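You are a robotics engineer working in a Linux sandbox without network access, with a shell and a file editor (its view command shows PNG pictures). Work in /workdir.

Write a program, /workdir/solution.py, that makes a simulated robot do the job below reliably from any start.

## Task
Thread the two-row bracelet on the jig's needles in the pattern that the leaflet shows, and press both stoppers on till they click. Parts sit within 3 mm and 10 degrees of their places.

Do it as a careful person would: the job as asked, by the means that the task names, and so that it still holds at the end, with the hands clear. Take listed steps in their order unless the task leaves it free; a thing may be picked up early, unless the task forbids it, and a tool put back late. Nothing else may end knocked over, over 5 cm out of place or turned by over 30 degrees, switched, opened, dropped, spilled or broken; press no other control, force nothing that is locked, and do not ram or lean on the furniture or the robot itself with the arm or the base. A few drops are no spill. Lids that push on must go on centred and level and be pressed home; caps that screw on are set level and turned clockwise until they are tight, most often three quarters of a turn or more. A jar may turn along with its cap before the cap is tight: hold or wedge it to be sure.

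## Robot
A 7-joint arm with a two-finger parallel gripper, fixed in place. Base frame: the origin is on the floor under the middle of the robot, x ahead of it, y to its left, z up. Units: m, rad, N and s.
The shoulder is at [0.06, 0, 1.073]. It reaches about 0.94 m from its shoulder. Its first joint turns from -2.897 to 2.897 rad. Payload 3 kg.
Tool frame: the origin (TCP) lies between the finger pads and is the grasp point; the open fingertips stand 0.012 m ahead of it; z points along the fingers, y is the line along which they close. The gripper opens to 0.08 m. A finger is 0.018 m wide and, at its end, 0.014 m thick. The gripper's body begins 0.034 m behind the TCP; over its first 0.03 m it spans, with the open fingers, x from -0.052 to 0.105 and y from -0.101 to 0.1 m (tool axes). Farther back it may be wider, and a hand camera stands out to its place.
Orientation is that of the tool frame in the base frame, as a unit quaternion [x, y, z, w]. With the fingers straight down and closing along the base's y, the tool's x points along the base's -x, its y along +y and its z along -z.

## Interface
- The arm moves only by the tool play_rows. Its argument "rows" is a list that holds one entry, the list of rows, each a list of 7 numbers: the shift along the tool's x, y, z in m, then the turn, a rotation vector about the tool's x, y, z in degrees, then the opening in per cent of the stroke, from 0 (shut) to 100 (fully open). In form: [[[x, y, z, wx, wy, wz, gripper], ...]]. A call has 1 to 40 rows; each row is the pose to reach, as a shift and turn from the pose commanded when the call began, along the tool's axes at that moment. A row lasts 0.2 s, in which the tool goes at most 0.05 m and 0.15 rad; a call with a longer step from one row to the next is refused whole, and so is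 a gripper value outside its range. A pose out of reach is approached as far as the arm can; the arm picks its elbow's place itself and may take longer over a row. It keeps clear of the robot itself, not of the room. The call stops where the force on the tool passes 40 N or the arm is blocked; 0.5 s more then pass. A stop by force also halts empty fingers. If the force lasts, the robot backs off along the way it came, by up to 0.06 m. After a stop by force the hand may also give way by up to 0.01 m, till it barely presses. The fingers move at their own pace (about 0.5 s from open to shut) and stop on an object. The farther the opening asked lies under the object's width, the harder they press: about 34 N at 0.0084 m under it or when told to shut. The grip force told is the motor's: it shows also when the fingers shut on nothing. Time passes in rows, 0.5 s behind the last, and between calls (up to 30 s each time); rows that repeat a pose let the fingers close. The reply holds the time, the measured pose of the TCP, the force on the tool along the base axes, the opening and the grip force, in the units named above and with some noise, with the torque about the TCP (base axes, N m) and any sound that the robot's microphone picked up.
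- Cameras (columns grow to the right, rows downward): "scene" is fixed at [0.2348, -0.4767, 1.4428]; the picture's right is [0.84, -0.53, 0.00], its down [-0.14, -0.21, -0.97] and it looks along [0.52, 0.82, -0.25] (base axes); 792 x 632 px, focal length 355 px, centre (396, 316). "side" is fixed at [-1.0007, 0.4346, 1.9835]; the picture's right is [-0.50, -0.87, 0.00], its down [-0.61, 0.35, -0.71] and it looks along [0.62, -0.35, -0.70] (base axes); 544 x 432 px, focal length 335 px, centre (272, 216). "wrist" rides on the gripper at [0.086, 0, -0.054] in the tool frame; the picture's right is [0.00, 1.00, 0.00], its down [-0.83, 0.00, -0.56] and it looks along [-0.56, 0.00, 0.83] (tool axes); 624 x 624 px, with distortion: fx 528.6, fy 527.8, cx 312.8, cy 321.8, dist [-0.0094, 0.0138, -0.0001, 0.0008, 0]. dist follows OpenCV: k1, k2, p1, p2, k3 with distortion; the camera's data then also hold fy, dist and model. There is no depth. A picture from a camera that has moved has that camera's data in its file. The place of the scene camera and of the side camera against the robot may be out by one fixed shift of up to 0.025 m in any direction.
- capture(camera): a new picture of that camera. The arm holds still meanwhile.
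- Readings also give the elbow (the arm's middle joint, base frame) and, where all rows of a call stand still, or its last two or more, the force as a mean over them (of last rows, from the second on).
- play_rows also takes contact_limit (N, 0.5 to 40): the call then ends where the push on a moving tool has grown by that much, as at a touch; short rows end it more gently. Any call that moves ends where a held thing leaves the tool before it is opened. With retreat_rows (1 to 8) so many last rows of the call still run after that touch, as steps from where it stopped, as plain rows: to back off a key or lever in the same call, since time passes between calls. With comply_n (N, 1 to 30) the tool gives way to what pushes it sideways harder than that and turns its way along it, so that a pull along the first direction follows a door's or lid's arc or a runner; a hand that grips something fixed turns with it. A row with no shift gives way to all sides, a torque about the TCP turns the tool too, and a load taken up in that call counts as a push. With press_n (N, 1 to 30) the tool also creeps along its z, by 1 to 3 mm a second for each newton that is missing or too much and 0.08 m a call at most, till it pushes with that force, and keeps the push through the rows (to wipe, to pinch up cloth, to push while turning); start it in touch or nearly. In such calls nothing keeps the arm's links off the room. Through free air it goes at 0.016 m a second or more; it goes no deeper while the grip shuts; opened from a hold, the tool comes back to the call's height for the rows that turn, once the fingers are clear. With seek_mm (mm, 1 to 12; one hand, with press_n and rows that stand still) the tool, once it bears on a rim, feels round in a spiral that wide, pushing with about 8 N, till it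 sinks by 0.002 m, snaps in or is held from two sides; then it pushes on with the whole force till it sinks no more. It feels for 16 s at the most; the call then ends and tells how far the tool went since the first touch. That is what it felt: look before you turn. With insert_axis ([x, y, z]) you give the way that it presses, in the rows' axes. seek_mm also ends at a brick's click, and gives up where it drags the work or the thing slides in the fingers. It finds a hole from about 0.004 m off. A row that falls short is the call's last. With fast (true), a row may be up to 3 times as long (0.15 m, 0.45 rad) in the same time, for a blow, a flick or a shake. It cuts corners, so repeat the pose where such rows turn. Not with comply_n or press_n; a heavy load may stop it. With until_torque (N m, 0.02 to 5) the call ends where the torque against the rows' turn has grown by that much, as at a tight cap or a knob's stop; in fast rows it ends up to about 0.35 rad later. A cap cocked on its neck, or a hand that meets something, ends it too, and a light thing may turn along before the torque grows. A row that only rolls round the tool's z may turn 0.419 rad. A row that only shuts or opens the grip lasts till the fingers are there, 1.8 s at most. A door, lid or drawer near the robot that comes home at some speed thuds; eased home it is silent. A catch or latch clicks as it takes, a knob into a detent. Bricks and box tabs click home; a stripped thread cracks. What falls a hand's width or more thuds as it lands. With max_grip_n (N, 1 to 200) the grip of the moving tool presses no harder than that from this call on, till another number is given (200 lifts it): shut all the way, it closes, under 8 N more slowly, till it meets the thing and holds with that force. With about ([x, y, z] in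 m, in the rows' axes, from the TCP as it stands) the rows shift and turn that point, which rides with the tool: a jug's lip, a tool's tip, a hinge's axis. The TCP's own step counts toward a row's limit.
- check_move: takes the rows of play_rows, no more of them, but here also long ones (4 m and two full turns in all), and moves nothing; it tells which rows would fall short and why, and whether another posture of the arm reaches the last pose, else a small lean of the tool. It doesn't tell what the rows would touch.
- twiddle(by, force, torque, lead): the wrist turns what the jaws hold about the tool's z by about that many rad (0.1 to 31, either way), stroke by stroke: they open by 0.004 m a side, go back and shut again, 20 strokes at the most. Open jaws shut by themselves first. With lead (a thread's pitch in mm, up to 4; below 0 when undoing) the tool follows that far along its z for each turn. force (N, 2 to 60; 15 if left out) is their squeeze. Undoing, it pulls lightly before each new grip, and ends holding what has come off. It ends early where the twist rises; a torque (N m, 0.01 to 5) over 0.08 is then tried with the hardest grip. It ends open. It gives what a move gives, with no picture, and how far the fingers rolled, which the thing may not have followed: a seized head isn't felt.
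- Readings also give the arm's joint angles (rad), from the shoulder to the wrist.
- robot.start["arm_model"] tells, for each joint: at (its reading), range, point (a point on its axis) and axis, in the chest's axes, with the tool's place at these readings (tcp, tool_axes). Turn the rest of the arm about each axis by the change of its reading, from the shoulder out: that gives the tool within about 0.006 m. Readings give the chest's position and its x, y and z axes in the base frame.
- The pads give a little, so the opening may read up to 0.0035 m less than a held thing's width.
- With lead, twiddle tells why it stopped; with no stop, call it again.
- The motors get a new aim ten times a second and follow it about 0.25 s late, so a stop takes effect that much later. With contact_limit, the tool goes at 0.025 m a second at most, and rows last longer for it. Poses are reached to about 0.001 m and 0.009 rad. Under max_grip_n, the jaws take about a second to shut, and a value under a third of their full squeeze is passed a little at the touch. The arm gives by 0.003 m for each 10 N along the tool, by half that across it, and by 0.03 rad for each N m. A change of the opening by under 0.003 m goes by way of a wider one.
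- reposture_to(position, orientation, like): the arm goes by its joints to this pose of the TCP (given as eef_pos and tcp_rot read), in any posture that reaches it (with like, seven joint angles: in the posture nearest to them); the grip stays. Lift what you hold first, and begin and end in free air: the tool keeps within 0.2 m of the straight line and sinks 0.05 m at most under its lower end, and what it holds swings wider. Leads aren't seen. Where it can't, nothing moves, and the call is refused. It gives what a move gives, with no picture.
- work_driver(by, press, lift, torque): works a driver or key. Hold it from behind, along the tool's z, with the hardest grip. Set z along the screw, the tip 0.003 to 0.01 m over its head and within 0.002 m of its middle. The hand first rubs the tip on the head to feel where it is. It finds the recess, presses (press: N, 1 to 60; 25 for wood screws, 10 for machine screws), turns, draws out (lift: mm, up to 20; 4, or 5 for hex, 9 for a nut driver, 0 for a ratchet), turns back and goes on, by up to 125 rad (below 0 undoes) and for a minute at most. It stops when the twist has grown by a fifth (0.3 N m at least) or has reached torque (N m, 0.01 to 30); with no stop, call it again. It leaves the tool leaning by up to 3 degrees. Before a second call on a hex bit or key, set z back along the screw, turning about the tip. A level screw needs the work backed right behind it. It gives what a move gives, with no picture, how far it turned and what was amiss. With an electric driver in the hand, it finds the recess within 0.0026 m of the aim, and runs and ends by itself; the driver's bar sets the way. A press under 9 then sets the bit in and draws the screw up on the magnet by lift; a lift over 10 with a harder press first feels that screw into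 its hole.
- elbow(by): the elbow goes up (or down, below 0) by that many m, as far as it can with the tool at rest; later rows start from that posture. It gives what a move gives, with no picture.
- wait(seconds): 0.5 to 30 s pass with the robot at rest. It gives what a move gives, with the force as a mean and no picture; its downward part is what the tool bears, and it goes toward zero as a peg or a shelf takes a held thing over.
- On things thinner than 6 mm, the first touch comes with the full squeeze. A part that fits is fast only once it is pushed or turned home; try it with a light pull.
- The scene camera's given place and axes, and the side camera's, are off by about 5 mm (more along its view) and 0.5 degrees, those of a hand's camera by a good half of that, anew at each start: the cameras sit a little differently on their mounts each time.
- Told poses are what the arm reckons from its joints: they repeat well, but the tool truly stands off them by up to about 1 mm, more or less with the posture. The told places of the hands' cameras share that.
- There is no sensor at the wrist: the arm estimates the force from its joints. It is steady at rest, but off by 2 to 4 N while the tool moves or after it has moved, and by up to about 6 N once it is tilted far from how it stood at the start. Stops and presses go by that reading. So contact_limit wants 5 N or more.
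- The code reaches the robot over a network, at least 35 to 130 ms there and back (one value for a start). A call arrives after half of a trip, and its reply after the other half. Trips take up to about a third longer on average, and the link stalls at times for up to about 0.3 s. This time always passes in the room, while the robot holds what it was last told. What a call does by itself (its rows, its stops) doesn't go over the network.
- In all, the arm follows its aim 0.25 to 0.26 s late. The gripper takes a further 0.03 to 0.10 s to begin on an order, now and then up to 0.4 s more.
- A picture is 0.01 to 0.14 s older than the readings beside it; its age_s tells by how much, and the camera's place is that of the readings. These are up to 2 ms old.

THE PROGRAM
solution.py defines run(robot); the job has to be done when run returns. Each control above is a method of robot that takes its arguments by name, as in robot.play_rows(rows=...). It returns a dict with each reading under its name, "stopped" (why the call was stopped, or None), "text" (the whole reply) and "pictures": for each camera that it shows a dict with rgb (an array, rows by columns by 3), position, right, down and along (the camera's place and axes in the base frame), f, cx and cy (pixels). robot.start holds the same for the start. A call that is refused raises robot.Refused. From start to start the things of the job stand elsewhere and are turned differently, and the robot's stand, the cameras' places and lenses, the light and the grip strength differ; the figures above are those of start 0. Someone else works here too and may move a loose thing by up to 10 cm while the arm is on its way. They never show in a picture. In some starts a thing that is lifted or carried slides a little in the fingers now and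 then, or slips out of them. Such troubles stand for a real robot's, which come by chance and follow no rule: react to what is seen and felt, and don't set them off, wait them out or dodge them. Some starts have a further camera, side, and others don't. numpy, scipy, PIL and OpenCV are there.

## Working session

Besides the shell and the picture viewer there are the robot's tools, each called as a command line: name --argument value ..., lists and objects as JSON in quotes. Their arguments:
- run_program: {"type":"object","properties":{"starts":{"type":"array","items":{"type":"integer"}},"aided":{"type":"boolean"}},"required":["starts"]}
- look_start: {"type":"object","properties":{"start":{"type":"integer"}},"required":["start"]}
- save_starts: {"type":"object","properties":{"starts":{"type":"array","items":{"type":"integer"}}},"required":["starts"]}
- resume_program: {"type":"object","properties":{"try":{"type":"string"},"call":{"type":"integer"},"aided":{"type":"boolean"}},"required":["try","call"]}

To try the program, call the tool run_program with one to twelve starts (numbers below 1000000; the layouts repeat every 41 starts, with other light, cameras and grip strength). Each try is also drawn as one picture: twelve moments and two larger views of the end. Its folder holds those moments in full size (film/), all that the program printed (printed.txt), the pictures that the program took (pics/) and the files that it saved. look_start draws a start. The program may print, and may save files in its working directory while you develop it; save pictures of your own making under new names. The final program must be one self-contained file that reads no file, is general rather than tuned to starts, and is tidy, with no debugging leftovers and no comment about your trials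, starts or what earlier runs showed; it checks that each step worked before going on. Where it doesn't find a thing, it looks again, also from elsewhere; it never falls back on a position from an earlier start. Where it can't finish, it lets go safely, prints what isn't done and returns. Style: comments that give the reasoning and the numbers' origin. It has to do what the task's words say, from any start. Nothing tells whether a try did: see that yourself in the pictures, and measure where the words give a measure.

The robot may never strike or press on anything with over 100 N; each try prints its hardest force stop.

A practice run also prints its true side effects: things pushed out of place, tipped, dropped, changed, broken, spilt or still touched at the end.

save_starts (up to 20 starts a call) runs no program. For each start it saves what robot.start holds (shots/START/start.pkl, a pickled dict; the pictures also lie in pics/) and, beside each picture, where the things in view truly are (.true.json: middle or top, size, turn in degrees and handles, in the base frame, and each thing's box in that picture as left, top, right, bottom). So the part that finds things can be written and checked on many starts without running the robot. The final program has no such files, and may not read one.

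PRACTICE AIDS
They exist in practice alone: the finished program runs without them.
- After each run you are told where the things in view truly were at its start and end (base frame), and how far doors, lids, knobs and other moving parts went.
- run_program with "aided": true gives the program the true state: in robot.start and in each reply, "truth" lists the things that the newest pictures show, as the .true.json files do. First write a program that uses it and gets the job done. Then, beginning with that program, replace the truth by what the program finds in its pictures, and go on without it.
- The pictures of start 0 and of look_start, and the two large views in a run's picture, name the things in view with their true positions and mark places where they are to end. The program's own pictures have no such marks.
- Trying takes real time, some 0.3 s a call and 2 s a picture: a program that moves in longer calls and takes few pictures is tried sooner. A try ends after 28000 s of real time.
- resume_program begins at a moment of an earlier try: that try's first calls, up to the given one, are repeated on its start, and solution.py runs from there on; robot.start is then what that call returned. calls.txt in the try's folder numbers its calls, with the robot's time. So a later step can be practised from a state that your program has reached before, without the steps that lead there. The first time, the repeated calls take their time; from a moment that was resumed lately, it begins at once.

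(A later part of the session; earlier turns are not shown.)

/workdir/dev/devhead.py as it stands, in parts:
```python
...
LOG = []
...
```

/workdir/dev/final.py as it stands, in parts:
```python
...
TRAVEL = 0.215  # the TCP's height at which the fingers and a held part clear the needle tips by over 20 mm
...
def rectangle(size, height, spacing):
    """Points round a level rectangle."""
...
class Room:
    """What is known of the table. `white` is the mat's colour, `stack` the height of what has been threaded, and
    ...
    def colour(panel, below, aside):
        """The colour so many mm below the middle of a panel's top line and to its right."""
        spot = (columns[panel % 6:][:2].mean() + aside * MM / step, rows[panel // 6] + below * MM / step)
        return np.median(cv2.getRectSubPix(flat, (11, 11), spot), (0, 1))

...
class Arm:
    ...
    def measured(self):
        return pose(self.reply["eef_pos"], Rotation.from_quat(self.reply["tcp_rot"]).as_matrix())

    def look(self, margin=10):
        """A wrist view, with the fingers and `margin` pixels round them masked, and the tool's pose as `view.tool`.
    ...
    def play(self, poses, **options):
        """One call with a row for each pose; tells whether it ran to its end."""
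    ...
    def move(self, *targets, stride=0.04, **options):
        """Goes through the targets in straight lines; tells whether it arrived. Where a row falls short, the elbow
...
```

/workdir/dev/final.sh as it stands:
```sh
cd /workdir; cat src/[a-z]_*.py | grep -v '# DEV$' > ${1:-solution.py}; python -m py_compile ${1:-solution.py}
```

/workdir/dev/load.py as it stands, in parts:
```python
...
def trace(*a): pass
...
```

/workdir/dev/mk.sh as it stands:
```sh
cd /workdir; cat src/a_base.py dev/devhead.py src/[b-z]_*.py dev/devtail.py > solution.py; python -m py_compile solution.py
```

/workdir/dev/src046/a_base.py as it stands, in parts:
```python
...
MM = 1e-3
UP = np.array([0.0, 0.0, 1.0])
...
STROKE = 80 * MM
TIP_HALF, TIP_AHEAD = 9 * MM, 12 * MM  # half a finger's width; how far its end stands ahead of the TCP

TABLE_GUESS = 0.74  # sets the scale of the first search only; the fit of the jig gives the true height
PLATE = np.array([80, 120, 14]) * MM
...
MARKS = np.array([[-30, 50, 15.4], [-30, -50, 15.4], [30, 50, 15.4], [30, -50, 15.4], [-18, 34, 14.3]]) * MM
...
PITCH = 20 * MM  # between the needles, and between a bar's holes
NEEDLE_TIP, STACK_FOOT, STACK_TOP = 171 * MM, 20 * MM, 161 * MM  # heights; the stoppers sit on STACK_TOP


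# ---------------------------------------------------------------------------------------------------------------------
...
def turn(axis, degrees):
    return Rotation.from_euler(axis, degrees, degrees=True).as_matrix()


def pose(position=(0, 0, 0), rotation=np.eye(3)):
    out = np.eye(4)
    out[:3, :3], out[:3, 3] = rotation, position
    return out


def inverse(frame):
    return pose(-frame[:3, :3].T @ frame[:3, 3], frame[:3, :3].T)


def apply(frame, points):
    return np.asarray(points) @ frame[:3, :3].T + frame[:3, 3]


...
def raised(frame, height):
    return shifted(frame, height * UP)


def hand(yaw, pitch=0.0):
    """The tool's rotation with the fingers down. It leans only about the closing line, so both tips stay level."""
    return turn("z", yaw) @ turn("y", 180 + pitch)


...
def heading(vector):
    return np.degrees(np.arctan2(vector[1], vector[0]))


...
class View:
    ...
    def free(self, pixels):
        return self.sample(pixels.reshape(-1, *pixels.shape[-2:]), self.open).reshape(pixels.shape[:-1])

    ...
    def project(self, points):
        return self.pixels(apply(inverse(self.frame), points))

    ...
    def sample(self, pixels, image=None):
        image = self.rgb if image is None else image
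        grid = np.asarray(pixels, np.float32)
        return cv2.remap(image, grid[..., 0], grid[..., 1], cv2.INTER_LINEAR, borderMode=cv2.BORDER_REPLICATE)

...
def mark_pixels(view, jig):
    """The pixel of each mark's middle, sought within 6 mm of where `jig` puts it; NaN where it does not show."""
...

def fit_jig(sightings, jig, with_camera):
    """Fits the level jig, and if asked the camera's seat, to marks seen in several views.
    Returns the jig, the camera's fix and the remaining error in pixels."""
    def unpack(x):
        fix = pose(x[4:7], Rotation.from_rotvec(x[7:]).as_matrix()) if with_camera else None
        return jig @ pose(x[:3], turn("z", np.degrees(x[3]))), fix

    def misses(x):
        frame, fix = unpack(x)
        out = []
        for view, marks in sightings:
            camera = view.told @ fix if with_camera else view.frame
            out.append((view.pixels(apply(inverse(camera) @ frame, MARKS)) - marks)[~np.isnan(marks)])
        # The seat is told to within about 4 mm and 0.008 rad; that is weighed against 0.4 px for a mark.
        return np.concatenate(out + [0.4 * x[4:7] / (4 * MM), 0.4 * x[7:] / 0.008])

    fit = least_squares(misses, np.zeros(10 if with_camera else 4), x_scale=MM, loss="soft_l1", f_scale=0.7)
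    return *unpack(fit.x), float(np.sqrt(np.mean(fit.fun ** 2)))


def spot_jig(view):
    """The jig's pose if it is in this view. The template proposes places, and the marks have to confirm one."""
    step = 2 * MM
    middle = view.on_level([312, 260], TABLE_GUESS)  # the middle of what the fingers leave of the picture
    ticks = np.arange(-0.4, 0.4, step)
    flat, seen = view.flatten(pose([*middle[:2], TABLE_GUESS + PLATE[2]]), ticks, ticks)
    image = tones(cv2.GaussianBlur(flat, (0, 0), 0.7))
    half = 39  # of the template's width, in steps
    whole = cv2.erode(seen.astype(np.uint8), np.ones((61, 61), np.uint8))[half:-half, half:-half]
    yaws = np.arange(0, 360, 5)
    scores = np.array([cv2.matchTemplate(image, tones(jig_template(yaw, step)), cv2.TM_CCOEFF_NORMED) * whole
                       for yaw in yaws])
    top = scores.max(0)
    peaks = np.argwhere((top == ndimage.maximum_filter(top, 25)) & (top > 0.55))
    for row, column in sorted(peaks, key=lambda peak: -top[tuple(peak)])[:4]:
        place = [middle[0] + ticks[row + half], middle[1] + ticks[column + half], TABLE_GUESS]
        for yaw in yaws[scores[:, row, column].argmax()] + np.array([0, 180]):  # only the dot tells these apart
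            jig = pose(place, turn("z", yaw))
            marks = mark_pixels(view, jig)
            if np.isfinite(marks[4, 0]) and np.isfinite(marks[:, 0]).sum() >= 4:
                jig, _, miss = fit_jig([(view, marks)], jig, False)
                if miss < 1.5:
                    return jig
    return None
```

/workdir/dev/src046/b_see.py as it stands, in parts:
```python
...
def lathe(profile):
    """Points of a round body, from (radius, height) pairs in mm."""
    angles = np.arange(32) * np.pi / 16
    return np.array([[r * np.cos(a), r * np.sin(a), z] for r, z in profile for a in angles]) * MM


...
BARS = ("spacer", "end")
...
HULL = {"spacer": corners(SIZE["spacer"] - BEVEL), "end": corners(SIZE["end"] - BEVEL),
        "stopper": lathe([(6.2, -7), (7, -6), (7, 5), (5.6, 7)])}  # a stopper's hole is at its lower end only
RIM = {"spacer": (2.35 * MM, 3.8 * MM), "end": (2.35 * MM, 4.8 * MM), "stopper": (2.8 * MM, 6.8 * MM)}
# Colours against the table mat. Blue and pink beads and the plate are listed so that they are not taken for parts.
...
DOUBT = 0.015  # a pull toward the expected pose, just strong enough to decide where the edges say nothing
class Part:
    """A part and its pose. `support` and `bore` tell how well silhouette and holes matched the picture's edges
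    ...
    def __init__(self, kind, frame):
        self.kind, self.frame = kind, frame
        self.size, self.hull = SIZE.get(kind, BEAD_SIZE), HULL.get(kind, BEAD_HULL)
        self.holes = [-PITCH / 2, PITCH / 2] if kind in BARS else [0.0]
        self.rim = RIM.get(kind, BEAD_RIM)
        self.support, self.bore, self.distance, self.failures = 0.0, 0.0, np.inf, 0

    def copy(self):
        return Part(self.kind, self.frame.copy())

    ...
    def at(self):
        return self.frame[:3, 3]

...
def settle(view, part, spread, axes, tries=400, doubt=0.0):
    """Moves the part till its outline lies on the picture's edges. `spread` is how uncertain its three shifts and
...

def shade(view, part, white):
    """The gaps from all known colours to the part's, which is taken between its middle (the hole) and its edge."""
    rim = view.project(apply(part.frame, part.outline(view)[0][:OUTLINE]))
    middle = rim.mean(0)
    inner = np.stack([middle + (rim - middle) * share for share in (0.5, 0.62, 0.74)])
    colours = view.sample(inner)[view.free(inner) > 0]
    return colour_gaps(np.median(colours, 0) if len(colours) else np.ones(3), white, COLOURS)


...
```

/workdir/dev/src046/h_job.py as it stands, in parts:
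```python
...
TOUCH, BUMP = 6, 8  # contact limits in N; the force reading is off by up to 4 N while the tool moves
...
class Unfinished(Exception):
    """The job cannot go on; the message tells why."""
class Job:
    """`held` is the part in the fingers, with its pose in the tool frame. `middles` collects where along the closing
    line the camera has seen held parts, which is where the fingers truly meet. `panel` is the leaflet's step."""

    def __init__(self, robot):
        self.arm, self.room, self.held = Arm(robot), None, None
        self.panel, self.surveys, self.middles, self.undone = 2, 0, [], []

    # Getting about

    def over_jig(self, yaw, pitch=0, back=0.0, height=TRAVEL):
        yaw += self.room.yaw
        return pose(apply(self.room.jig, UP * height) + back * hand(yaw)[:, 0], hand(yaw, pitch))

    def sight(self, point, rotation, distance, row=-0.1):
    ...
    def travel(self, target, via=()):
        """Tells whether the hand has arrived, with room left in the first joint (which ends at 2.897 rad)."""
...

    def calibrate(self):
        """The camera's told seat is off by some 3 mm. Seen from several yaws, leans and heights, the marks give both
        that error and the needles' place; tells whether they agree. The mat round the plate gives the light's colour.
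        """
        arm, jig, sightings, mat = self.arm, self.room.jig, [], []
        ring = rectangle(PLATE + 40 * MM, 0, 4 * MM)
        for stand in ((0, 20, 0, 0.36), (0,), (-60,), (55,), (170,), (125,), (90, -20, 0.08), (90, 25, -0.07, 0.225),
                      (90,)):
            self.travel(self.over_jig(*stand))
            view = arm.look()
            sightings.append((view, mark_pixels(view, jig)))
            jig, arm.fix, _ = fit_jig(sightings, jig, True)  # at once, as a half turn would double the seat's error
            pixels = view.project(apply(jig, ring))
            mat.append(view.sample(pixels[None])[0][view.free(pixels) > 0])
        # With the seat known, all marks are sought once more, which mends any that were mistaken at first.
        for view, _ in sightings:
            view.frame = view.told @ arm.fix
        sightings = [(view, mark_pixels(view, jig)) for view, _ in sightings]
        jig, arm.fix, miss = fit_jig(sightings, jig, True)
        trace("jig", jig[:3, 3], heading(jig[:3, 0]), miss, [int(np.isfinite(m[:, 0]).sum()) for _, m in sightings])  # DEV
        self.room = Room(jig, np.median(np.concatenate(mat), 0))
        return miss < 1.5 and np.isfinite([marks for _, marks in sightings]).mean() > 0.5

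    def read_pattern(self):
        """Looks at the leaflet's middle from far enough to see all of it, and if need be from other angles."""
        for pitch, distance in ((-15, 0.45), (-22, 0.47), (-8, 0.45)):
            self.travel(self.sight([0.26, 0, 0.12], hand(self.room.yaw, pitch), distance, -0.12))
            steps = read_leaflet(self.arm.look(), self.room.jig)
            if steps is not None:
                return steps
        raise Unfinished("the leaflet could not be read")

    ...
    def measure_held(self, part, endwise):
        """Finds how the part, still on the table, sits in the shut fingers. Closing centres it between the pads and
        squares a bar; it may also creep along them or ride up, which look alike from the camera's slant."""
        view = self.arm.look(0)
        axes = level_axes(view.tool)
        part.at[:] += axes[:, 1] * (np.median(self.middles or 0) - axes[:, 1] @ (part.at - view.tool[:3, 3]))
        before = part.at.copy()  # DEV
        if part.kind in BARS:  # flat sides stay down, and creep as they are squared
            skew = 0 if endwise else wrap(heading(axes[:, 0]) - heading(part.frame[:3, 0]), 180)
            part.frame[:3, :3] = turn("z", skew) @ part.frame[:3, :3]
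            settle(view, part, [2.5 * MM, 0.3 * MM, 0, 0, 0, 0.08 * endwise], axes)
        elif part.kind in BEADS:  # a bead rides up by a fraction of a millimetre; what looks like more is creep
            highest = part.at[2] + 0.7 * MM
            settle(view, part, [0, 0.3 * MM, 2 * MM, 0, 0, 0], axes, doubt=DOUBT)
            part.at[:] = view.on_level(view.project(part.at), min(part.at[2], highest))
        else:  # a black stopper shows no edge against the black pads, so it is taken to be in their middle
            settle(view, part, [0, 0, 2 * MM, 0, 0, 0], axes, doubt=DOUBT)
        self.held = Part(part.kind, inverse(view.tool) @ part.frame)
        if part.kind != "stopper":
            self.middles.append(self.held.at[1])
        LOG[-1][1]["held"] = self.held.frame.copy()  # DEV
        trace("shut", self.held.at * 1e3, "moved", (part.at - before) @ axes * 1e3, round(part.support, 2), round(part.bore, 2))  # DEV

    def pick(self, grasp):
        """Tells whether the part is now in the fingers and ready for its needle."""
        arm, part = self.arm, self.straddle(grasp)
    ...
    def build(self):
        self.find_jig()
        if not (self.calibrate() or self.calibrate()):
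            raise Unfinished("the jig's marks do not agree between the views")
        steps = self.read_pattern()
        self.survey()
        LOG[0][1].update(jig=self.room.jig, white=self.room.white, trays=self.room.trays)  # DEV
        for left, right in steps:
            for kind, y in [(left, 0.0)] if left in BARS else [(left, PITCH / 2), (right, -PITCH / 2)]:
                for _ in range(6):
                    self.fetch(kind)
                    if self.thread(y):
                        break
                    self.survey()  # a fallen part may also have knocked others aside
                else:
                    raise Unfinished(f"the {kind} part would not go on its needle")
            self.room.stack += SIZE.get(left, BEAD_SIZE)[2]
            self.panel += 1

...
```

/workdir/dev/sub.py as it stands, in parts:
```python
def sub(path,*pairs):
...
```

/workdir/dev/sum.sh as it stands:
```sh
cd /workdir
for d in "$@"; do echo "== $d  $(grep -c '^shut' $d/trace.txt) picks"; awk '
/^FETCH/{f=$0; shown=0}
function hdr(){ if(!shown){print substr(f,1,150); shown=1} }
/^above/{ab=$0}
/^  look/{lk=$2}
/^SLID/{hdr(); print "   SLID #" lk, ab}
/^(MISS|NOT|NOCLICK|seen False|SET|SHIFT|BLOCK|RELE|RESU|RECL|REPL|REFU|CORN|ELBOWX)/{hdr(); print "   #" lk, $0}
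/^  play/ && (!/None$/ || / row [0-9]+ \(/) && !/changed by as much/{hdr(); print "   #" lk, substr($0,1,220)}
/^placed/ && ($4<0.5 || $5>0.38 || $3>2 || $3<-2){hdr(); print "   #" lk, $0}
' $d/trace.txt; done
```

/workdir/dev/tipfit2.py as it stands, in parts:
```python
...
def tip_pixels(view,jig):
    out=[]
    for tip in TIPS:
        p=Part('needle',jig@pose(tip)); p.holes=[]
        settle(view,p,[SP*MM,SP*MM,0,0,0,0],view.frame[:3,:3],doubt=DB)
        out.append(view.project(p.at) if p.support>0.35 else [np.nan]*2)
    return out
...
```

```bash
cd /workdir && cat dev/sub.py && cat > /tmp/e.py <<'E'
exec(open('dev/sub.py').read())
sub('a_base.py',
('''NEEDLE_TIP, STACK_FOOT, STACK_TOP = 171 * MM, 20 * MM, 161 * MM  # heights; the stoppers sit on STACK_TOP
''','''NEEDLE_TIP, STACK_FOOT, STACK_TOP = 171 * MM, 20 * MM, 161 * MM  # heights; the stoppers sit on STACK_TOP
TIPS = np.array([[0, -PITCH / 2, NEEDLE_TIP], [0, PITCH / 2, NEEDLE_TIP]])
'''),
('''TABLE_GUESS = 0.74  # sets the scale of the first search only; the fit of the jig gives the true height''',
 '''TABLE_GUESS = 0.74  # sets the scale of the first search only; the true height is then seen and felt'''),
(('def fit_jig(','def spot_jig('),'''def fit_jig(sightings, jig, with_camera):
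    """Fits the level jig to the pixels of its marks, and of the needle tips where these follow them.
    `with_camera`, the jig keeps its height, and two errors of the robot are fitted instead: the camera's seat, and a
    lean of the hand that its joints do not tell. Returns the jig, the camera's fix and the marks' error in pixels."""
    # How uncertain the jig's place and yaw, the seat (by the robot's description) and the lean (1 mm in 0.2 m) are.
    spread = np.array([0.1, 0.1, 0, 0.1] + [4 * MM] * 3 + [0.008] * 3 + [0.005] * 2 if with_camera
                      else [0.1] * 4 + [0] * 8)

    def unpack(x):
        x = x * spread
        seat, lean = Rotation.from_rotvec([x[7:10], [*x[10:], 0]]).as_matrix()
        return jig @ pose(x[:3], turn("z", np.degrees(x[3]))), pose(x[4:7], seat), lean

    def misses(x):
        frame, fix, lean = unpack(x)
        out = []
        for view, pixels in sightings:
            camera = pose(view.tool[:3, 3] - lean @ view.tool[:3, 3], lean) @ view.told @ fix
            out.append(view.pixels(apply(inverse(camera) @ frame, np.r_[MARKS, TIPS][:len(pixels)])) - pixels)
        return np.array(out)

    # A sighting is good to 0.4 px; the soft loss keeps a wrong one from pulling hard.
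    fit = least_squares(lambda x: np.append(np.nan_to_num(misses(x)), 0.4 * x), 0 * spread, loss="soft_l1", f_scale=0.7)
    return *unpack(fit.x)[:2], np.sqrt(np.mean(np.nan_to_num(misses(fit.x)[:, :len(MARKS)]) ** 2))


'''))
sub('b_see.py',
('''        "stopper": lathe([(6.2, -7), (7, -6), (7, 5), (5.6, 7)])}  # a stopper's hole is at its lower end only
''','''        "stopper": lathe([(6.2, -7), (7, -6), (7, 5), (5.6, 7)]),  # a stopper's hole is at its lower end only
        "tip": lathe([(1.5, -8), (1.5, -4.6), (0.45, 0), (0.25, 0.35)])}  # the top of a needle
'''),
('''        self.holes = [-PITCH / 2, PITCH / 2] if kind in BARS else [0.0]
''','''        self.holes = [-PITCH / 2, PITCH / 2] if kind in BARS else [] if kind == "tip" else [0.0]
'''),
('''def shade(view, part, white):''','''def tip_pixels(view, jig):
    """The pixel of each needle's tip; NaN where it does not show."""
    tips = [settle(view, Part("tip", jig @ pose(tip)), [1.2 * MM, 1.2 * MM, 0, 0, 0, 0], view.frame[:3, :3], doubt=DOUBT)
            for tip in TIPS]
    return [view.project(tip.at) if tip.support > 0.35 else [np.nan, np.nan] for tip in tips]


def shade(view, part, white):'''))
sub('h_job.py',
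('''    """`held` is the part in the fingers, with its pose in the tool frame. `middles` collects where along the closing
    line the camera has seen held parts, which is where the fingers truly meet. `panel` is the leaflet's step."""''',
'''    """`held` is the part in the fingers, with its pose in the tool frame. `panel` is the leaflet's step."""'''),
('''self.panel, self.surveys, self.middles, self.undone = 2, 0, [], []''','''self.panel, self.surveys, self.undone = 2, 0, []'''),
('''    def over_jig(self, yaw, pitch=0, back=0.0, height=TRAVEL):
        yaw += self.room.yaw
        return pose(apply(self.room.jig, UP * height) + back * hand(yaw)[:, 0], hand(yaw, pitch))
''','''    def over_jig(self, yaw, height=TRAVEL):
        return pose(apply(self.room.jig, UP * height), hand(self.room.yaw + yaw))
'''),
(('    def calibrate(self):','    def read_pattern('),'''    def feel_table(self):
        """The table's height by a light touch on the needle tips, or None. The pictures cannot tell a higher table
        from a lower camera, so their height may be out by as much as the camera's seat."""
        arm, tips, height = self.arm, self.over_jig(0, NEEDLE_TIP + TIP_AHEAD), None
        arm.jaw = PITCH - 14 * MM  # a finger is 14 mm thick, so each has its middle over a needle
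        self.travel(raised(tips, 18 * MM))
        while height is None and arm.aim[2, 3] > tips[2, 3] - 15 * MM:
            arm.move(raised(tips, -18 * MM), stride=MM, contact_limit=TOUCH)
            pressed = raised(arm.aim, -3 * MM)
            arm.play([pressed] * 3)
            if arm.measured()[2, 3] - pressed[2, 3] > 1.5 * MM:  # held up, so it was not noise that stopped the hand
                height = arm.measured()[2, 3] - TIP_AHEAD - NEEDLE_TIP
        arm.move(self.over_jig(0))
        arm.jaw = STROKE
        return height

    def calibrate(self):
        """The camera's told seat is off by some 3 mm. Seen from all round, the far marks and the near needle tips
        give both that error and the needles' place; tells whether they agree. Only the last joint turns meanwhile, so
        the arm's own error stays what it will be when threading. The mat round the plate gives the light's colour."""
        arm, jig, sightings, mat = self.arm, self.room.jig, [], []
        ring = rectangle(PLATE + 40 * MM, 0, 4 * MM)
        for yaw in (0, 30, 60, 120, 145, 170, -60, -30):  # at 90 degrees one needle would hide the other
            self.travel(self.over_jig(yaw))
            view = arm.look()
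            sightings.append((view, mark_pixels(view, jig)))
            jig, arm.fix, _ = fit_jig(sightings, jig, True)  # at once, as a half turn would double the seat's error
            pixels = view.project(apply(jig, ring))
            mat.append(view.sample(pixels[None])[0][view.free(pixels) > 0])
        # With the seat known, the marks are sought once more, which mends any that were mistaken at first.
        for view, _ in sightings:
            view.frame = view.told @ arm.fix
        sightings = [(view, np.r_[mark_pixels(view, jig), tip_pixels(view, jig)]) for view, _ in sightings]
        self.room.jig = jig
        table = self.feel_table()
        if table is None:
            return False
        trace("felt", round(table * 1e3, 2), "seen", round(jig[2, 3] * 1e3, 2))  # DEV
        jig, arm.fix, miss = fit_jig(sightings, raised(jig, table - jig[2, 3]), True)
        trace("jig", jig[:3, 3] * 1e3, round(heading(jig[:3, 0]), 2), round(miss, 2), arm.fix[:3, 3] * 1e3, [int(np.isfinite(m[:, 0]).sum()) for _, m in sightings])  # DEV
        self.room = Room(jig, np.median(np.concatenate(mat), 0))
        return miss < 1.5 and np.isfinite([pixels for _, pixels in sightings]).mean() > 0.5

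'''),
('''        part.at[:] += axes[:, 1] * (np.median(self.middles or 0) - axes[:, 1] @ (part.at - view.tool[:3, 3]))
''','''        part.at[:] -= axes[:, 1] * (axes[:, 1] @ (part.at - view.tool[:3, 3]))
'''),
('''        if part.kind != "stopper":
            self.middles.append(self.held.at[1])
        LOG[-1][1]["held"] = self.held.frame.copy()  # DEV
        trace("shut", self.held.at * 1e3, "moved", (part.at - before) @ axes * 1e3, round(part.support, 2), round(part.bore, 2))  # DEV
''','''        trace("shut", self.held.at * 1e3, "moved", (part.at - before) @ axes * 1e3, round(part.support, 2), round(part.bore, 2))  # DEV
        self.held.at[1] = 0  # the fingers meet in the middle; the fit's leeway there only took up the camera's error
        LOG[-1][1]["held"] = self.held.frame.copy()  # DEV
'''),
('''raise Unfinished("the jig's marks do not agree between the views")''','''raise Unfinished("the jig's place could not be measured")'''))
E
python /tmp/e.py && sh dev/mk.sh && sh dev/final.sh dev/final.py && awk 'length>120' dev/final.py
```

```text
def sub(path,*pairs):
    s=open('/workdir/src/'+path).read()
    for a,b in pairs:
        if isinstance(a,tuple):
            i=s.index(a[0]); j=s.index(a[1],i); s=s[:i]+b+s[j:]
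        else:
            assert a in s,(path,a)
            s=s.replace(a,b)
    open('/workdir/src/'+path,'w').write(s)
    tips = [settle(view, Part("tip", jig @ pose(tip)), [1.2 * MM, 1.2 * MM, 0, 0, 0, 0], view.frame[:3, :3], doubt=DOUBT)
```

```bash
cd /workdir && cat > /tmp/e.py <<'E'
exec(open('dev/sub.py').read())
sub('b_see.py',
('''    tips = [settle(view, Part("tip", jig @ pose(tip)), [1.2 * MM, 1.2 * MM, 0, 0, 0, 0], view.frame[:3, :3], doubt=DOUBT)
            for tip in TIPS]
''','''    spread = [1.2 * MM, 1.2 * MM, 0, 0, 0, 0]  # across the view
    tips = [settle(view, Part("tip", jig @ pose(tip)), spread, view.frame[:3, :3], doubt=DOUBT) for tip in TIPS]
'''))
E
python /tmp/e.py && sh dev/mk.sh && sh dev/final.sh dev/final.py && awk 'length>120' dev/final.py
```

```text
(no output)
```

run_program --starts '[127,61,63,126,130,150]' --aided true

```text
start 127: the program ran to its end; ended at 712 s after 504 calls; force stops 0; side effects: none; picture: runs/047_start127/film.png
truly, at the start (base frame, m): end bar middle [0.396, 0.324, 0.745], turned 85.0 degrees; cream barrel bead middle [0.342, 0.475, 0.747], turned -30.0 degrees; spacer bar middle [0.519, 0.263, 0.748], turned 64.0 degrees; spacer bar middle [0.699, 0.314, 0.744], turned 98.0 degrees; teal barrel bead middle [0.331, 0.315, 0.747], turned 133.0 degrees; spacer bar middle [0.629, 0.339, 0.744], turned -141.0 degrees; spacer bar middle [0.291, 0.373, 0.744], turned -139.0 degrees; end bar middle [0.388, 0.25, 0.745], turned 9.0 degrees; bead stopper middle [0.664, 0.039, 0.747], turned -39.0 degrees; bead stopper middle [0.537, 0.179, 0.751], turned -148.0 degrees; barrel bead tray middle [0.208, 0.575, 0.745], turned -45.0 degrees; leaflet middle [0.606, 0.606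, 0.873], turned -45.0 degrees; two-hole bar tray middle [0.591, 0.192, 0.745], turned -45.0 degrees
truly, at the end (base frame, m): end bar middle [0.406, 0.406, 0.896], turned 135.0 degrees; teal barrel bead middle [0.399, 0.413, 0.777], turned 4.0 degrees; cream barrel bead middle [0.399, 0.413, 0.883], turned -70.0 degrees; spacer bar middle [0.405, 0.406, 0.849], turned -43.0 degrees; cream barrel bead middle [0.398, 0.413, 0.8], turned 74.0 degrees; orange barrel bead middle [0.399, 0.413, 0.861], turned -39.0 degrees; spacer bar middle [0.406, 0.406, 0.789], turned 135.0 degrees; orange barrel bead middle [0.398, 0.412, 0.823], turned -45.0 degrees; teal barrel bead middle [0.413, 0.399, 0.823], turned -31.0 degrees; teal barrel bead middle [0.398, 0.412, 0.838], turned 178.0 degrees; orange barrel bead middle [0.413, 0.398, 0.838], turned 50.0 degrees; spacer bar middle [0.406, 0.406, 0.872], turned -45.0 degrees; orange barrel bead middle [0.413, 0.399, 0.8], turned 139.0 degrees; cream barrel bead middle [0.413, 0.398, 0.777], turned 144.0 degrees; spacer bar middle [0.406, 0.405, 0.811], turned -47.0 degrees; cream barrel bead middle [0.413, 0.399, 0.861], turned -97.0 degrees
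The bracelet is threaded as the leaflet shows, and both stoppers have clicked.

start 61: the program ran to its end; ended at 693 s after 491 calls; force stops 0; side effects: none; picture: runs/047_start61/film.png
truly, at the start (base frame, m): end bar middle [0.484, -0.093, 0.749], turned -114.0 degrees; teal barrel bead middle [0.281, 0.363, 0.747], turned -123.0 degrees; cream barrel bead middle [0.313, 0.285, 0.747], turned -24.0 degrees; spacer bar middle [0.389, -0.226, 0.744], turned -144.0 degrees; cream barrel bead middle [0.408, 0.518, 0.751], turned 156.0 degrees; orange barrel bead middle [0.294, 0.502, 0.747], turned -116.0 degrees; spacer bar middle [0.285, -0.03, 0.744], turned -72.0 degrees; orange barrel bead middle [0.576, 0.588, 0.747], turned 36.0 degrees; teal barrel bead middle [0.551, 0.629, 0.747], turned -143.0 degrees; teal barrel bead middle [0.336, 0.656, 0.747], turned 147.0 degrees; orange barrel bead middle [0.419, 0.653, 0.747], turned -101.0 degrees; spacer bar middle [0.365, -0.1, 0.748], turned -26.0 degrees; orange barrel bead middle [0.586, 0.523, 0.747], turned -59.0 degrees; cream barrel bead middle [0.345, 0.533, 0.751], turned -20.0 degrees; spacer bar middle [0.594, -0.036, 0.744], turned 158.0 degrees; cream barrel bead middle [0.281, 0.587, 0.747], turned -158.0 degrees
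truly, at the end (base frame, m): end bar middle [0.432, 0.213, 0.896], turned 90.0 degrees; teal barrel bead middle [0.432, 0.202, 0.823], turned -121.0 degrees; cream barrel bead middle [0.433, 0.202, 0.861], turned -35.0 degrees; spacer bar middle [0.433, 0.212, 0.789], turned -90.0 degrees; spacer bar middle [0.433, 0.212, 0.872], turned -90.0 degrees; orange barrel bead middle [0.432, 0.223, 0.861], turned 82.0 degrees; teal barrel bead middle [0.432, 0.203, 0.883], turned -99.0 degrees; spacer bar middle [0.433, 0.212, 0.811], turned -90.0 degrees; orange barrel bead middle [0.433, 0.222, 0.823], turned -33.0 degrees; cream barrel bead middle [0.432, 0.223, 0.883], turned 56.0 degrees; spacer bar middle [0.432, 0.211, 0.849], turned 90.0 degrees; cream barrel bead middle [0.432, 0.222, 0.8], turned -158.0 degrees; teal barrel bead middle [0.433, 0.223, 0.838], turned -113.0 degrees; end bar middle [0.432, 0.213, 0.765], turned -90.0 degrees; bead stopper middle [0.432, 0.222, 0.909], turned -104.0 degrees; bead stopper middle [0.432, 0.202, 0.909], turned -105.0 degrees
The bracelet is threaded as the leaflet shows, and both stoppers have clicked.

start 63: the program ran to its end; ended at 751 s after 503 calls; force stops 0; side effects: none; picture: runs/047_start63/film.png
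truly, at the start (base frame, m): end bar middle [0.469, 0.103, 0.745], turned -117.0 degrees; spacer bar middle [0.588, -0.039, 0.744], turned 25.0 degrees; cream barrel bead middle [0.52, 0.35, 0.751], turned -150.0 degrees; orange barrel bead middle [0.579, 0.38, 0.751], turned 84.0 degrees; spacer bar middle [0.475, -0.109, 0.744], turned 45.0 degrees; orange barrel bead middle [0.499, 0.078, 0.747], turned 41.0 degrees; teal barrel bead middle [0.536, 0.463, 0.747], turned 105.0 degrees; teal barrel bead middle [0.471, 0.027, 0.747], turned -96.0 degrees; orange barrel bead middle [0.525, 0.128, 0.747], turned -110.0 degrees; spacer bar middle [0.511, -0.024, 0.744], turned 18.0 degrees; orange barrel bead middle [0.727, 0.46, 0.747], turned -141.0 degrees; cream barrel bead middle [0.46, 0.264, 0.747], turned -28.0 degrees; spacer bar middle [0.633, -0.409, 0.744], turned 57.0 degrees; cream barrel bead middle [0.557, 0.067, 0.747], turned 59.0 degrees; teal barrel bead middle [0.755, 0.371, 0.747], turned 4.0 degrees; end bar middle [0.614, -0.236, 0.749], turned -53.0 degrees
truly, at the end (base frame, m): end bar middle [0.609, 0.036, 0.896], turned -90.0 degrees; teal barrel bead middle [0.609, 0.026, 0.883], turned 12.0 degrees; cream barrel bead middle [0.61, 0.046, 0.8], turned 143.0 degrees; spacer bar middle [0.61, 0.036, 0.872], turned 90.0 degrees; cream barrel bead middle [0.61, 0.025, 0.777], turned 131.0 degrees; orange barrel bead middle [0.609, 0.026, 0.8], turned 83.0 degrees; spacer bar middle [0.609, 0.035, 0.811], turned 92.0 degrees; orange barrel bead middle [0.609, 0.026, 0.838], turned 11.0 degrees; teal barrel bead middle [0.609, 0.045, 0.777], turned 106.0 degrees; teal barrel bead middle [0.609, 0.026, 0.823], turned -96.0 degrees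; orange barrel bead middle [0.609, 0.046, 0.823], turned -111.0 degrees; spacer bar middle [0.609, 0.036, 0.789], turned 90.0 degrees; orange barrel bead middle [0.61, 0.046, 0.861], turned -95.0 degrees; cream barrel bead middle [0.609, 0.026, 0.861], turned -26.0 degrees; spacer bar middle [0.61, 0.035, 0.849], turned 91.0 degrees; cream barrel bead middle [0.61, 0.046, 0.883], turned 155.0 degrees
The bracelet is threaded as the leaflet shows, and both stoppers have clicked.

start 126: the program ran to its end; ended at 743 s after 490 calls; force stops 0; side effects: none; picture: runs/047_start126/film.png
truly, at the start (base frame, m): end bar middle [0.465, -0.296, 0.745], turned -81.0 degrees; teal barrel bead middle [0.632, 0.473, 0.747], turned 165.0 degrees; cream barrel bead middle [0.629, 0.118, 0.747], turned 7.0 degrees; spacer bar middle [0.614, -0.055, 0.744], turned -36.0 degrees; cream barrel bead middle [0.526, 0.088, 0.747], turned -92.0 degrees; orange barrel bead middle [0.614, 0.211, 0.751], turned -17.0 degrees; spacer bar middle [0.553, 0.015, 0.744], turned 63.0 degrees; orange barrel bead middle [0.665, 0.238, 0.751], turned -59.0 degrees; teal barrel bead middle [0.69, 0.479, 0.747], turned -5.0 degrees; teal barrel bead middle [0.522, 0.335, 0.751], turned 129.0 degrees; orange barrel bead middle [0.466, 0.42, 0.747], turned 10.0 degrees; spacer bar middle [0.464, 0.006, 0.744], turned 48.0 degrees; orange barrel bead middle [0.486, 0.126, 0.747], turned 65.0 degrees; cream barrel bead middle [0.455, 0.356, 0.747], turned 9.0 degrees; spacer bar middle [0.659, -0.246, 0.748], turned 149.0 degrees; cream barrel bead middle [0.463, 0.07, 0.747], turned -9.0 degrees
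truly, at the end (base frame, m): end bar middle [0.61, 0.036, 0.765], turned -90.0 degrees; teal barrel bead middle [0.609, 0.026, 0.823], turned -175.0 degrees; cream barrel bead middle [0.609, 0.046, 0.883], turned -13.0 degrees; spacer bar middle [0.609, 0.035, 0.849], turned -90.0 degrees; cream barrel bead middle [0.609, 0.026, 0.861], turned 3.0 degrees; orange barrel bead middle [0.609, 0.046, 0.823], turned -18.0 degrees; spacer bar middle [0.609, 0.036, 0.872], turned 90.0 degrees; orange barrel bead middle [0.61, 0.046, 0.861], turned -150.0 degrees; teal barrel bead middle [0.609, 0.026, 0.883], turned 40.0 degrees; teal barrel bead middle [0.609, 0.046, 0.838], turned 51.0 degrees; orange barrel bead middle [0.61, 0.026, 0.838], turned -34.0 degrees; spacer bar middle [0.609, 0.035, 0.789], turned 90.0 degrees; orange barrel bead middle [0.61, 0.026, 0.8], turned 65.0 degrees; cream barrel bead middle [0.61, 0.026, 0.777], turned 10.0 degrees; spacer bar middle [0.609, 0.035, 0.811], turned 90.0 degrees; cream barrel bead middle [0.609, 0.046, 0.8], turned -17.0 degrees
The bracelet is threaded as the leaflet shows, and both stoppers have clicked.

start 130: the program ran to its end; ended at 675 s after 485 calls; force stops 0; side effects: none; picture: runs/047_start130/film.png
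truly, at the start (base frame, m): end bar middle [0.18, -0.642, 0.749], turned 141.0 degrees; teal barrel bead middle [0.677, -0.064, 0.747], turned 149.0 degrees; cream barrel bead middle [0.462, -0.11, 0.747], turned 95.0 degrees; spacer bar middle [0.344, -0.472, 0.744], turned 146.0 degrees; cream barrel bead middle [0.623, -0.123, 0.751], turned 17.0 degrees; orange barrel bead middle [0.786, -0.172, 0.747], turned 67.0 degrees; spacer bar middle [0.277, -0.765, 0.744], turned -57.0 degrees; orange barrel bead middle [0.434, -0.273, 0.747], turned 86.0 degrees; teal barrel bead middle [0.358, -0.318, 0.747], turned -26.0 degrees; teal barrel bead middle [0.339, -0.375, 0.747], turned 136.0 degrees; orange barrel bead middle [0.589, -0.002, 0.747], turned 0.0 degrees; spacer bar middle [0.274, -0.37, 0.744], turned 171.0 degrees; orange barrel bead middle [0.688, -0.321, 0.747], turned 16.0 degrees; cream barrel bead middle [0.3, -0.305, 0.747], turned 22.0 degrees; spacer bar middle [0.153, -0.428, 0.744], turned 70.0 degrees; cream barrel bead middle [0.405, -0.334, 0.747], turned 134.0 degrees
truly, at the end (base frame, m): end bar middle [0.406, -0.405, 0.896], turned -135.0 degrees; teal barrel bead middle [0.413, -0.399, 0.777], turned 150.0 degrees; cream barrel bead middle [0.413, -0.399, 0.8], turned 95.0 degrees; spacer bar middle [0.405, -0.406, 0.849], turned 45.0 degrees; cream barrel bead middle [0.398, -0.413, 0.777], turned 23.0 degrees; orange barrel bead middle [0.413, -0.399, 0.861], turned 110.0 degrees; spacer bar middle [0.406, -0.405, 0.872], turned 44.0 degrees; orange barrel bead middle [0.399, -0.413, 0.838], turned 85.0 degrees; teal barrel bead middle [0.413, -0.399, 0.838], turned 44.0 degrees; teal barrel bead middle [0.399, -0.413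, 0.883], turned -144.0 degrees; orange barrel bead middle [0.399, -0.412, 0.8], turned 0.0 degrees; spacer bar middle [0.405, -0.406, 0.811], turned -135.0 degrees; orange barrel bead middle [0.413, -0.399, 0.823], turned 0.0 degrees; cream barrel bead middle [0.399, -0.412, 0.861], turned 21.0 degrees; spacer bar middle [0.406, -0.405, 0.789], turned 46.0 degrees; cream barrel bead middle [0.413, -0.398, 0.883], turned -121.0 degrees
The bracelet is threaded as the leaflet shows, and both stoppers have clicked.

start 150: the program ran to its end; ended at 743 s after 513 calls; force stops 0; side effects: none; picture: runs/047_start150/film.png
truly, at the start (base frame, m): end bar middle [0.362, -0.173, 0.745], turned 51.0 degrees; teal barrel bead middle [0.881, -0.018, 0.747], turned 159.0 degrees; cream barrel bead middle [0.64, 0.152, 0.747], turned 141.0 degrees; spacer bar middle [0.262, -0.384, 0.748], turned -67.0 degrees; cream barrel bead middle [0.575, 0.083, 0.747], turned 59.0 degrees; orange barrel bead middle [0.503, 0.022, 0.747], turned 15.0 degrees; spacer bar middle [0.427, -0.191, 0.744], turned -48.0 degrees; orange barrel bead middle [0.778, 0.135, 0.747], turned -30.0 degrees; teal barrel bead middle [0.765, -0.133, 0.747], turned 51.0 degrees; teal barrel bead middle [0.405, -0.116, 0.747], turned -18.0 degrees; orange barrel bead middle [0.538, -0.123, 0.747], turned -116.0 degrees; spacer bar middle [0.218, -0.305, 0.744], turned -111.0 degrees; orange barrel bead middle [0.706, 0.204, 0.747], turned 21.0 degrees; cream barrel bead middle [0.483, -0.109, 0.747], turned -87.0 degrees; spacer bar middle [0.475, -0.056, 0.744], turned 157.0 degrees; cream barrel bead middle [0.822, -0.076, 0.747], turned 119.0 degrees
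truly, at the end (base frame, m): end bar middle [0.506, -0.206, 0.765], turned 45.0 degrees; teal barrel bead middle [0.512, -0.199, 0.838], turned -174.0 degrees; cream barrel bead middle [0.499, -0.212, 0.777], turned 143.0 degrees; spacer bar middle [0.505, -0.205, 0.849], turned -135.0 degrees; cream barrel bead middle [0.512, -0.199, 0.8], turned 68.0 degrees; orange barrel bead middle [0.514, -0.199, 0.823], turned 19.0 degrees; spacer bar middle [0.506, -0.205, 0.872], turned 44.0 degrees; orange barrel bead middle [0.499, -0.212, 0.8], turned -30.0 degrees; teal barrel bead middle [0.513, -0.198, 0.777], turned 125.0 degrees; teal barrel bead middle [0.498, -0.213, 0.883], turned -22.0 degrees; orange barrel bead middle [0.512, -0.199, 0.861], turned -110.0 degrees; spacer bar middle [0.506, -0.206, 0.789], turned -135.0 degrees; orange barrel bead middle [0.498, -0.213, 0.838], turned 26.0 degrees; cream barrel bead middle [0.513, -0.198, 0.883], turned 3.0 degrees; spacer bar middle [0.506, -0.206, 0.811], turned -134.0 degrees; cream barrel bead middle [0.498, -0.213, 0.861], turned 122.0 degrees
The bracelet is threaded as the leaflet shows, and both stoppers have clicked.
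```

```bash
cd /workdir && grep -h '^felt\|^jig' runs/047_*/trace.txt | cut -c1-150; sh dev/sum.sh runs/047_* | grep -v '^FETCH\|SLID' | cut -c1-170; for d in runs/047_*; do python - $d <<'E'
import re,sys,numpy as np
ys=[float(re.findall(r'-?\d+\.\d*',l)[1]) for l in open(sys.argv[1]+'/trace.txt') if l.startswith('shut')]
print(sys.argv[1],np.median(ys).round(2),np.std(ys).round(2))
E
done
```

```text
felt 740.5 seen 740.95
jig [609.29  35.99 740.5 ] 0.16 0.36 [-0.14 -1.76  1.22] [7, 7, 7, 7, 7, 7, 7, 7]
felt 740.8 seen 744.41
jig [406.44 405.57 740.8 ] 44.92 0.45 [-0.98 -0.07  4.08] [7, 7, 7, 7, 7, 7, 7, 7]
felt 741.0 seen 733.37
jig [ 406.3  -405.94  741.  ] -45.31 0.45 [-2.17 -0.82 -9.  ] [7, 7, 7, 7, 7, 7, 7, 7]
felt 740.8 seen 746.79
jig [ 505.25 -205.94  740.8 ] -45.66 0.4 [ 1.65 -1.1   6.33] [7, 7, 7, 7, 7, 7, 7, 7]
felt 740.0 seen 744.66
jig [431.36 211.82 740.  ] 0.01 0.36 [-1.08 -0.26  5.96] [7, 7, 7, 7, 7, 7, 7, 7]
felt 740.4 seen 740.82
jig [609.11  35.8  740.4 ] 0.29 0.44 [1.09 1.27 2.05] [7, 7, 7, 7, 7, 7, 7, 7]
== runs/047_start126  20 picks
   #85 SHIFT spacer [-55.86 -20.05   4.  ] [-47.63 -27.5    0.  ]
== runs/047_start127  20 picks
   #31 placed cream 2.3 0.69 0.03
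   #50 MISS 0.0 1.4
   #72 placed orange -1.3 0.3 0.17
   #75 BLOCK gone [0.   0.04 0.99] 0.03
   #91 seen False [ 111.24 -205.71    4.  ] 0.9 0.85 True
== runs/047_start130  20 picks
   #81 CORNERED [-2.859, 0.237, 1.939, 2.552, -0.438, 0.445, 0.225]
== runs/047_start150  20 picks
   #24 BLOCK gone [-0.    0.02 -0.15] 0.01
   #99 RESURVEY teal
== runs/047_start61  20 picks
   #73   play 24 [431.4 208.6 936.3] [132.7 -92.7 216.8] [-0.1, 0.9, -0.9] 0.0115 425.7   stopped in row 10: the arm was blocked (forearm on something outside); the comma
== runs/047_start63  20 picks
   #27 BLOCK gone [-0.    0.19 -0.22] -0.0
   #83 seen False [-147.97  228.62    7.43] 0.74 0.97 True
   #88 SHIFT spacer [-21.55 -74.22   4.  ] [-25.98 -15.     0.  ]
   #100 SHIFT teal [-15.06  69.96   7.43] [ 0. 30.  0.]
runs/047_start126 0.06 0.11
runs/047_start127 0.15 0.11
runs/047_start130 -0.02 0.11
runs/047_start150 0.26 0.14
runs/047_start61 0.21 0.15
runs/047_start63 0.06 0.09
```

```bash
cd /workdir && grep -n -B22 -A14 'forearm' runs/047_start61/trace.txt | cut -c1-330; grep -l 'blocked' runs/0[34]*/trace.txt; grep -h -o 'blocked ([^)]*)' runs/0[34]*/trace.txt | sort | uniq -c
```

```text
321-above [0.   0.   0.12] 0.0
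322-  play 1 [431.3 201.4 927.6] [-0.3  0.  -0. ] [0.4, -1.1, -0.5] 0.0166 398.1   None
323-  play 8 [431.3 201.4 899.6] [-0.2  0.   0.1] [0.1, -0.9, -1.1] 0.0166 400.2   None
324-  play 1 [431.3 201.4 899.6] [-0.2  0.   0.1] [0.8, -1.1, -1.2] 0.0267 401.2   None
325-  play 2 [431.3 201.4 955. ] [-0.1  0.6  0.4] [1.2, -1.1, -1.3] 0.0267 402.1   None
326-  play 15 [380.  211.6 957.1] [-0.   0.8  0.6] [0.9, -0.6, -1.2] 0.08 406.1   None
327-  look 70 orange_front [0.239, -0.419, 0.433, 2.883, 0.019, 0.429, 0.637]
328-placed orange -0.5 0.9 0.18
329-FETCH spacer [ 160.49 -246.09    4.  ] yaw=79 pitch=24 skew=10 w=12 aside=-6.8 lift=0 slack=6.0 gap=1000.0 body=22 reach=41 cost=3.9
330-  play 25 [585.  -24.7 955.1] [-0.6  0.6  0.2] [0.5, 0.4, -0.3] 0.0269 413.2   None
331-  play 4 [593.6 -34.6 856.7] [-0.6  0.9 -0.1] [1.1, 0.0, -0.7] 0.0269 414.6   None
332-  look 71 spacer_look [0.169, 0.307, -0.255, 2.52, -0.197, -0.087, -2.8]
333-seen True [ 161.95 -248.36    4.  ] 0.9 0.9 True
334-plan yaw=79 pitch=24 skew=10 w=12 aside=-6.8 lift=0 slack=6.0 gap=1000.0 body=21 reach=40 cost=4.0
335-  play 2 [595.  -36.8 778.7] [1.  0.6 1.2] [1.1, 0.6, 0.8] 0.0269 417.1   None
336-  play 7 [595.  -36.8 756.7] [1.  0.9 1. ] [0.7, 0.1, 0.2] 0.0269 419.0   None
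337-  look 72 spacer_down [0.148, 0.632, -0.239, 2.412, -0.209, -0.316, -2.751]
338-down [ 0.    0.38 -0.71] 0.91
339-  play 1 [596.2 -37.6 756.7] [-0.1  0.4  0.5] [1.0, 0.9, 0.4] 0.0115 421.2   None
340-  look 73 spacer_shut [0.148, 0.632, -0.239, 2.412, -0.209, -0.316, -2.751]
341-shut [-8.36  0.19 10.8 ] moved [0.18 0.19 0.  ] 0.94 0.46
342-carry [  40. -150.   48.]
343:  play 24 [431.4 208.6 936.3] [132.7 -92.7 216.8] [-0.1, 0.9, -0.9] 0.0115 425.7   stopped in row 10: the arm was blocked (forearm on something outside); the commanded pose is now the measured one
344-carry None
345-  play 12 [431.4 208.6 936.3] [-0.6  0.3  0. ] [1.0, 0.1, -1.6] 0.011 428.6   None
346-  look 74 above [2.206, 0.915, -1.59, 2.419, 0.614, 1.112, -1.457]
347-above [-0.22 -0.    0.48] 0.8
348-  play 1 [431.4 208.6 931.3] [ 0.9 -0.8  0.8] [2.0, 0.2, -0.5] 0.011 430.5   None
349-  play 8 [431.4 208.6 903.3] [ 0.6 -0.6 -0.2] [0.5, 1.7, -2.3] 0.011 432.6   None
350-  play 1 [431.4 208.6 903.3] [ 0.1 -0.7  0.8] [1.3, 1.4, -0.9] 0.0212 433.6   None
351-  play 2 [431.4 208.6 955. ] [ 0.8 -0.4  0.4] [0.5, -0.3, -1.3] 0.0212 434.5   None
352-  play 16 [388.2 211.6 963.3] [-0.1 -0.9  0.3] [1.2, -0.3, -0.5] 0.0798 439.6   None
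353-  look 75 spacer_front [2.742, 0.771, -1.972, 2.791, 0.904, 0.693, -0.003]
354-placed spacer -0.7 0.79 0.12
355-  play 9 [ 503.   252.7 1080. ] [ 1.   0.3 -0.5] [1.0, 0.4, -1.0] 0.0798 443.1   None
356-ELBOW [1.649, 0.234, -1.215, 1.88, 0.178, 1.527, -0.154]
357-REPOSTURE [0.506, 0.096, 0.012, 1.878, 0.0, 1.517, 0.002] None
runs/047_start61/trace.txt
      1 blocked (forearm on something outside)
```

```bash
cd /workdir && grep -n -B24 -A12 'MISS' runs/047_start127/trace.txt | cut -c1-200; grep '^placed' runs/047_start127/trace.txt | tr '\n' ';'
```

```text
202-  play 8 [413.4 398.6 900.7] [-0.8 -0.8  0. ] [-0.6, 0.5, 0.9] 0.0168 251.7   None
203-  play 1 [413.4 398.6 900.7] [-0.4 -0.6  0. ] [-0.3, 0.8, -0.3] 0.0269 252.7 thud  None
204-  play 2 [413.4 398.6 955.8] [ 0.1 -0.9  0.1] [1.2, 0.1, 0.1] 0.0269 253.7   None
205-  play 15 [355.3 354.8 941.9] [-0.5  0.4  0.2] [1.3, -0.6, 0.3] 0.0796 257.6   None
206-  look 46 orange_front [0.213, -0.148, 0.703, 2.676, 0.209, 0.326, -0.051]
207-placed orange 1.9 0.72 0.14
208-FETCH spacer [-101.98   57.45    4.  ] yaw=-94 pitch=0 skew=0 w=12 aside=0.0 lift=0 slack=6.0 gap=26.1 body=28 reach=98 cost=0.5
209-  play 7 [293.7 374.2 854.9] [-0.  -0.6  0.1] [-1.0, 0.7, -0.6] 0.0244 261.3   None
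210-  look 47 spacer_look [0.222, 0.166, 0.747, 2.592, -0.274, 0.44, 0.497]
211-seen True [-104.01   58.52    4.  ] 0.9 0.85 True
212-plan yaw=-94 pitch=0 skew=0 w=12 aside=0.0 lift=0 slack=6.0 gap=26.4 body=44 reach=98 cost=0.5
213-  play 2 [291.5 373.6 776.9] [ 0.6 -0.3  0.5] [0.1, 0.8, -1.1] 0.0244 264.1   None
214-  play 7 [291.5 373.6 754.9] [0.6 0.7 0.2] [0.5, -0.3, 0.8] 0.0244 266.1   None
215-  look 48 spacer_down [0.506, 0.48, 0.375, 2.499, -0.73, 0.257, 0.845]
216-down [-0.    0.89 -0.25] 0.9
217-  play 1 [290.5 373.4 754.8] [-0.1 -0.  -0.2] [0.5, -0.5, 1.1] 0.0115 268.3   None
218-  look 49 spacer_shut [0.506, 0.478, 0.375, 2.499, -0.73, 0.257, 0.845]
219-shut [-1.18 -0.05 10.56] moved [ 0.37 -0.05  0.  ] 0.78 0.81
220-carry None
221-  play 21 [407.3 404.7 934.4] [ 0.2 -0.6  0.4] [-0.6, -0.6, -0.6] 0.0115 274.4   None
222-  look 50 above [0.166, 0.199, 0.7, 2.26, -0.19, 0.738, -1.361]
223-above [ 0.    0.   -0.13] 1.3
224-  play 1 [407.3 404.7 929.4] [ 0.8 -0.4 -0.1] [0.0, 0.5, -0.5] 0.0115 276.5   None
225-  play 8 [407.3 404.7 901.4] [  0.9  -0.4 -23.6] [-1.8, 0.0, 1.5] 0.0115 277.8   stopped in row 4: the force on the tool changed by as much as was asked; the commanded pose now lies on the row's l
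226:MISS 0.0 1.4
227-  play 1 [407.3 404.7 934.4] [-0.4 -0.4  0.3] [-1.5, 0.1, -1.2] 0.0115 278.6   None
228-carry None
229-  look 51 above [0.166, 0.192, 0.7, 2.267, -0.188, 0.73, -1.354]
230-above [ 0.  -0.  -0.1] 1.2
231-  play 1 [407.3 404.7 929.4] [ 0.6  0.3 -1.1] [-1.2, -0.4, -0.3] 0.0115 280.6   None
232-  play 8 [407.3 404.7 901.4] [-0.8 -0.3 -4.7] [0.2, 1.0, -0.2] 0.0115 282.9   stopped in row 8: the force on the tool changed by as much as was asked; the commanded pose now lies on the row's line
233-  play 1 [406.9 405.5 906.1] [ 1.1  0.3 -0.1] [-1.1, 2.1, -0.7] 0.0214 283.9   None
234-  play 2 [406.9 405.5 955.8] [ 0.9  0.7 -0.9] [-1.2, 0.6, 0.0] 0.0214 284.9   None
235-  play 15 [361.1 360.6 948.1] [ 0.5 -1.6 -0.1] [0.0, 0.5, -0.9] 0.0796 288.9   None
236-  look 52 spacer_front [0.113, -0.159, 0.803, 2.655, 0.232, 0.339, -0.07]
237-placed spacer 0.4 0.79 0.12
238-FETCH orange [-139.35  421.67    7.43] yaw=0 pitch=0 skew=0 w=17 aside=0.0 lift=0 slack=6.0 gap=18.8 body=39 reach=155 cost=0.0
placed end 1.3 0.8 0.16;placed teal 1.5 0.83 0.21;placed cream 2.3 0.69 0.03;placed spacer 1.2 0.77 0.22;placed cream -0.0 0.7 0.02;placed orange 1.9 0.72 0.14;placed spacer 0.4 0.79 0.12;placed orange -0.6 0.79 0.19;placed teal 1.5 0.86 0.13;placed teal -0.0 0.91 0.18;placed orange -1.3 0.3 0.17;placed orange -1.3 0.82 0.1;placed spacer 0.7 0.76 0.07;placed orange 1.5 0.71 0.22;placed cream 1.3 0.68 0.01;placed spacer 0.3 0.79 0.08;placed cream -0.1 0.56 0.03;placed teal -0.8 0.88 0.12;placed end 0.8 0.73 0.08;placed stopper 1.5 0.96 0.03;placed stopper 1.6 0.97 0.05;
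```

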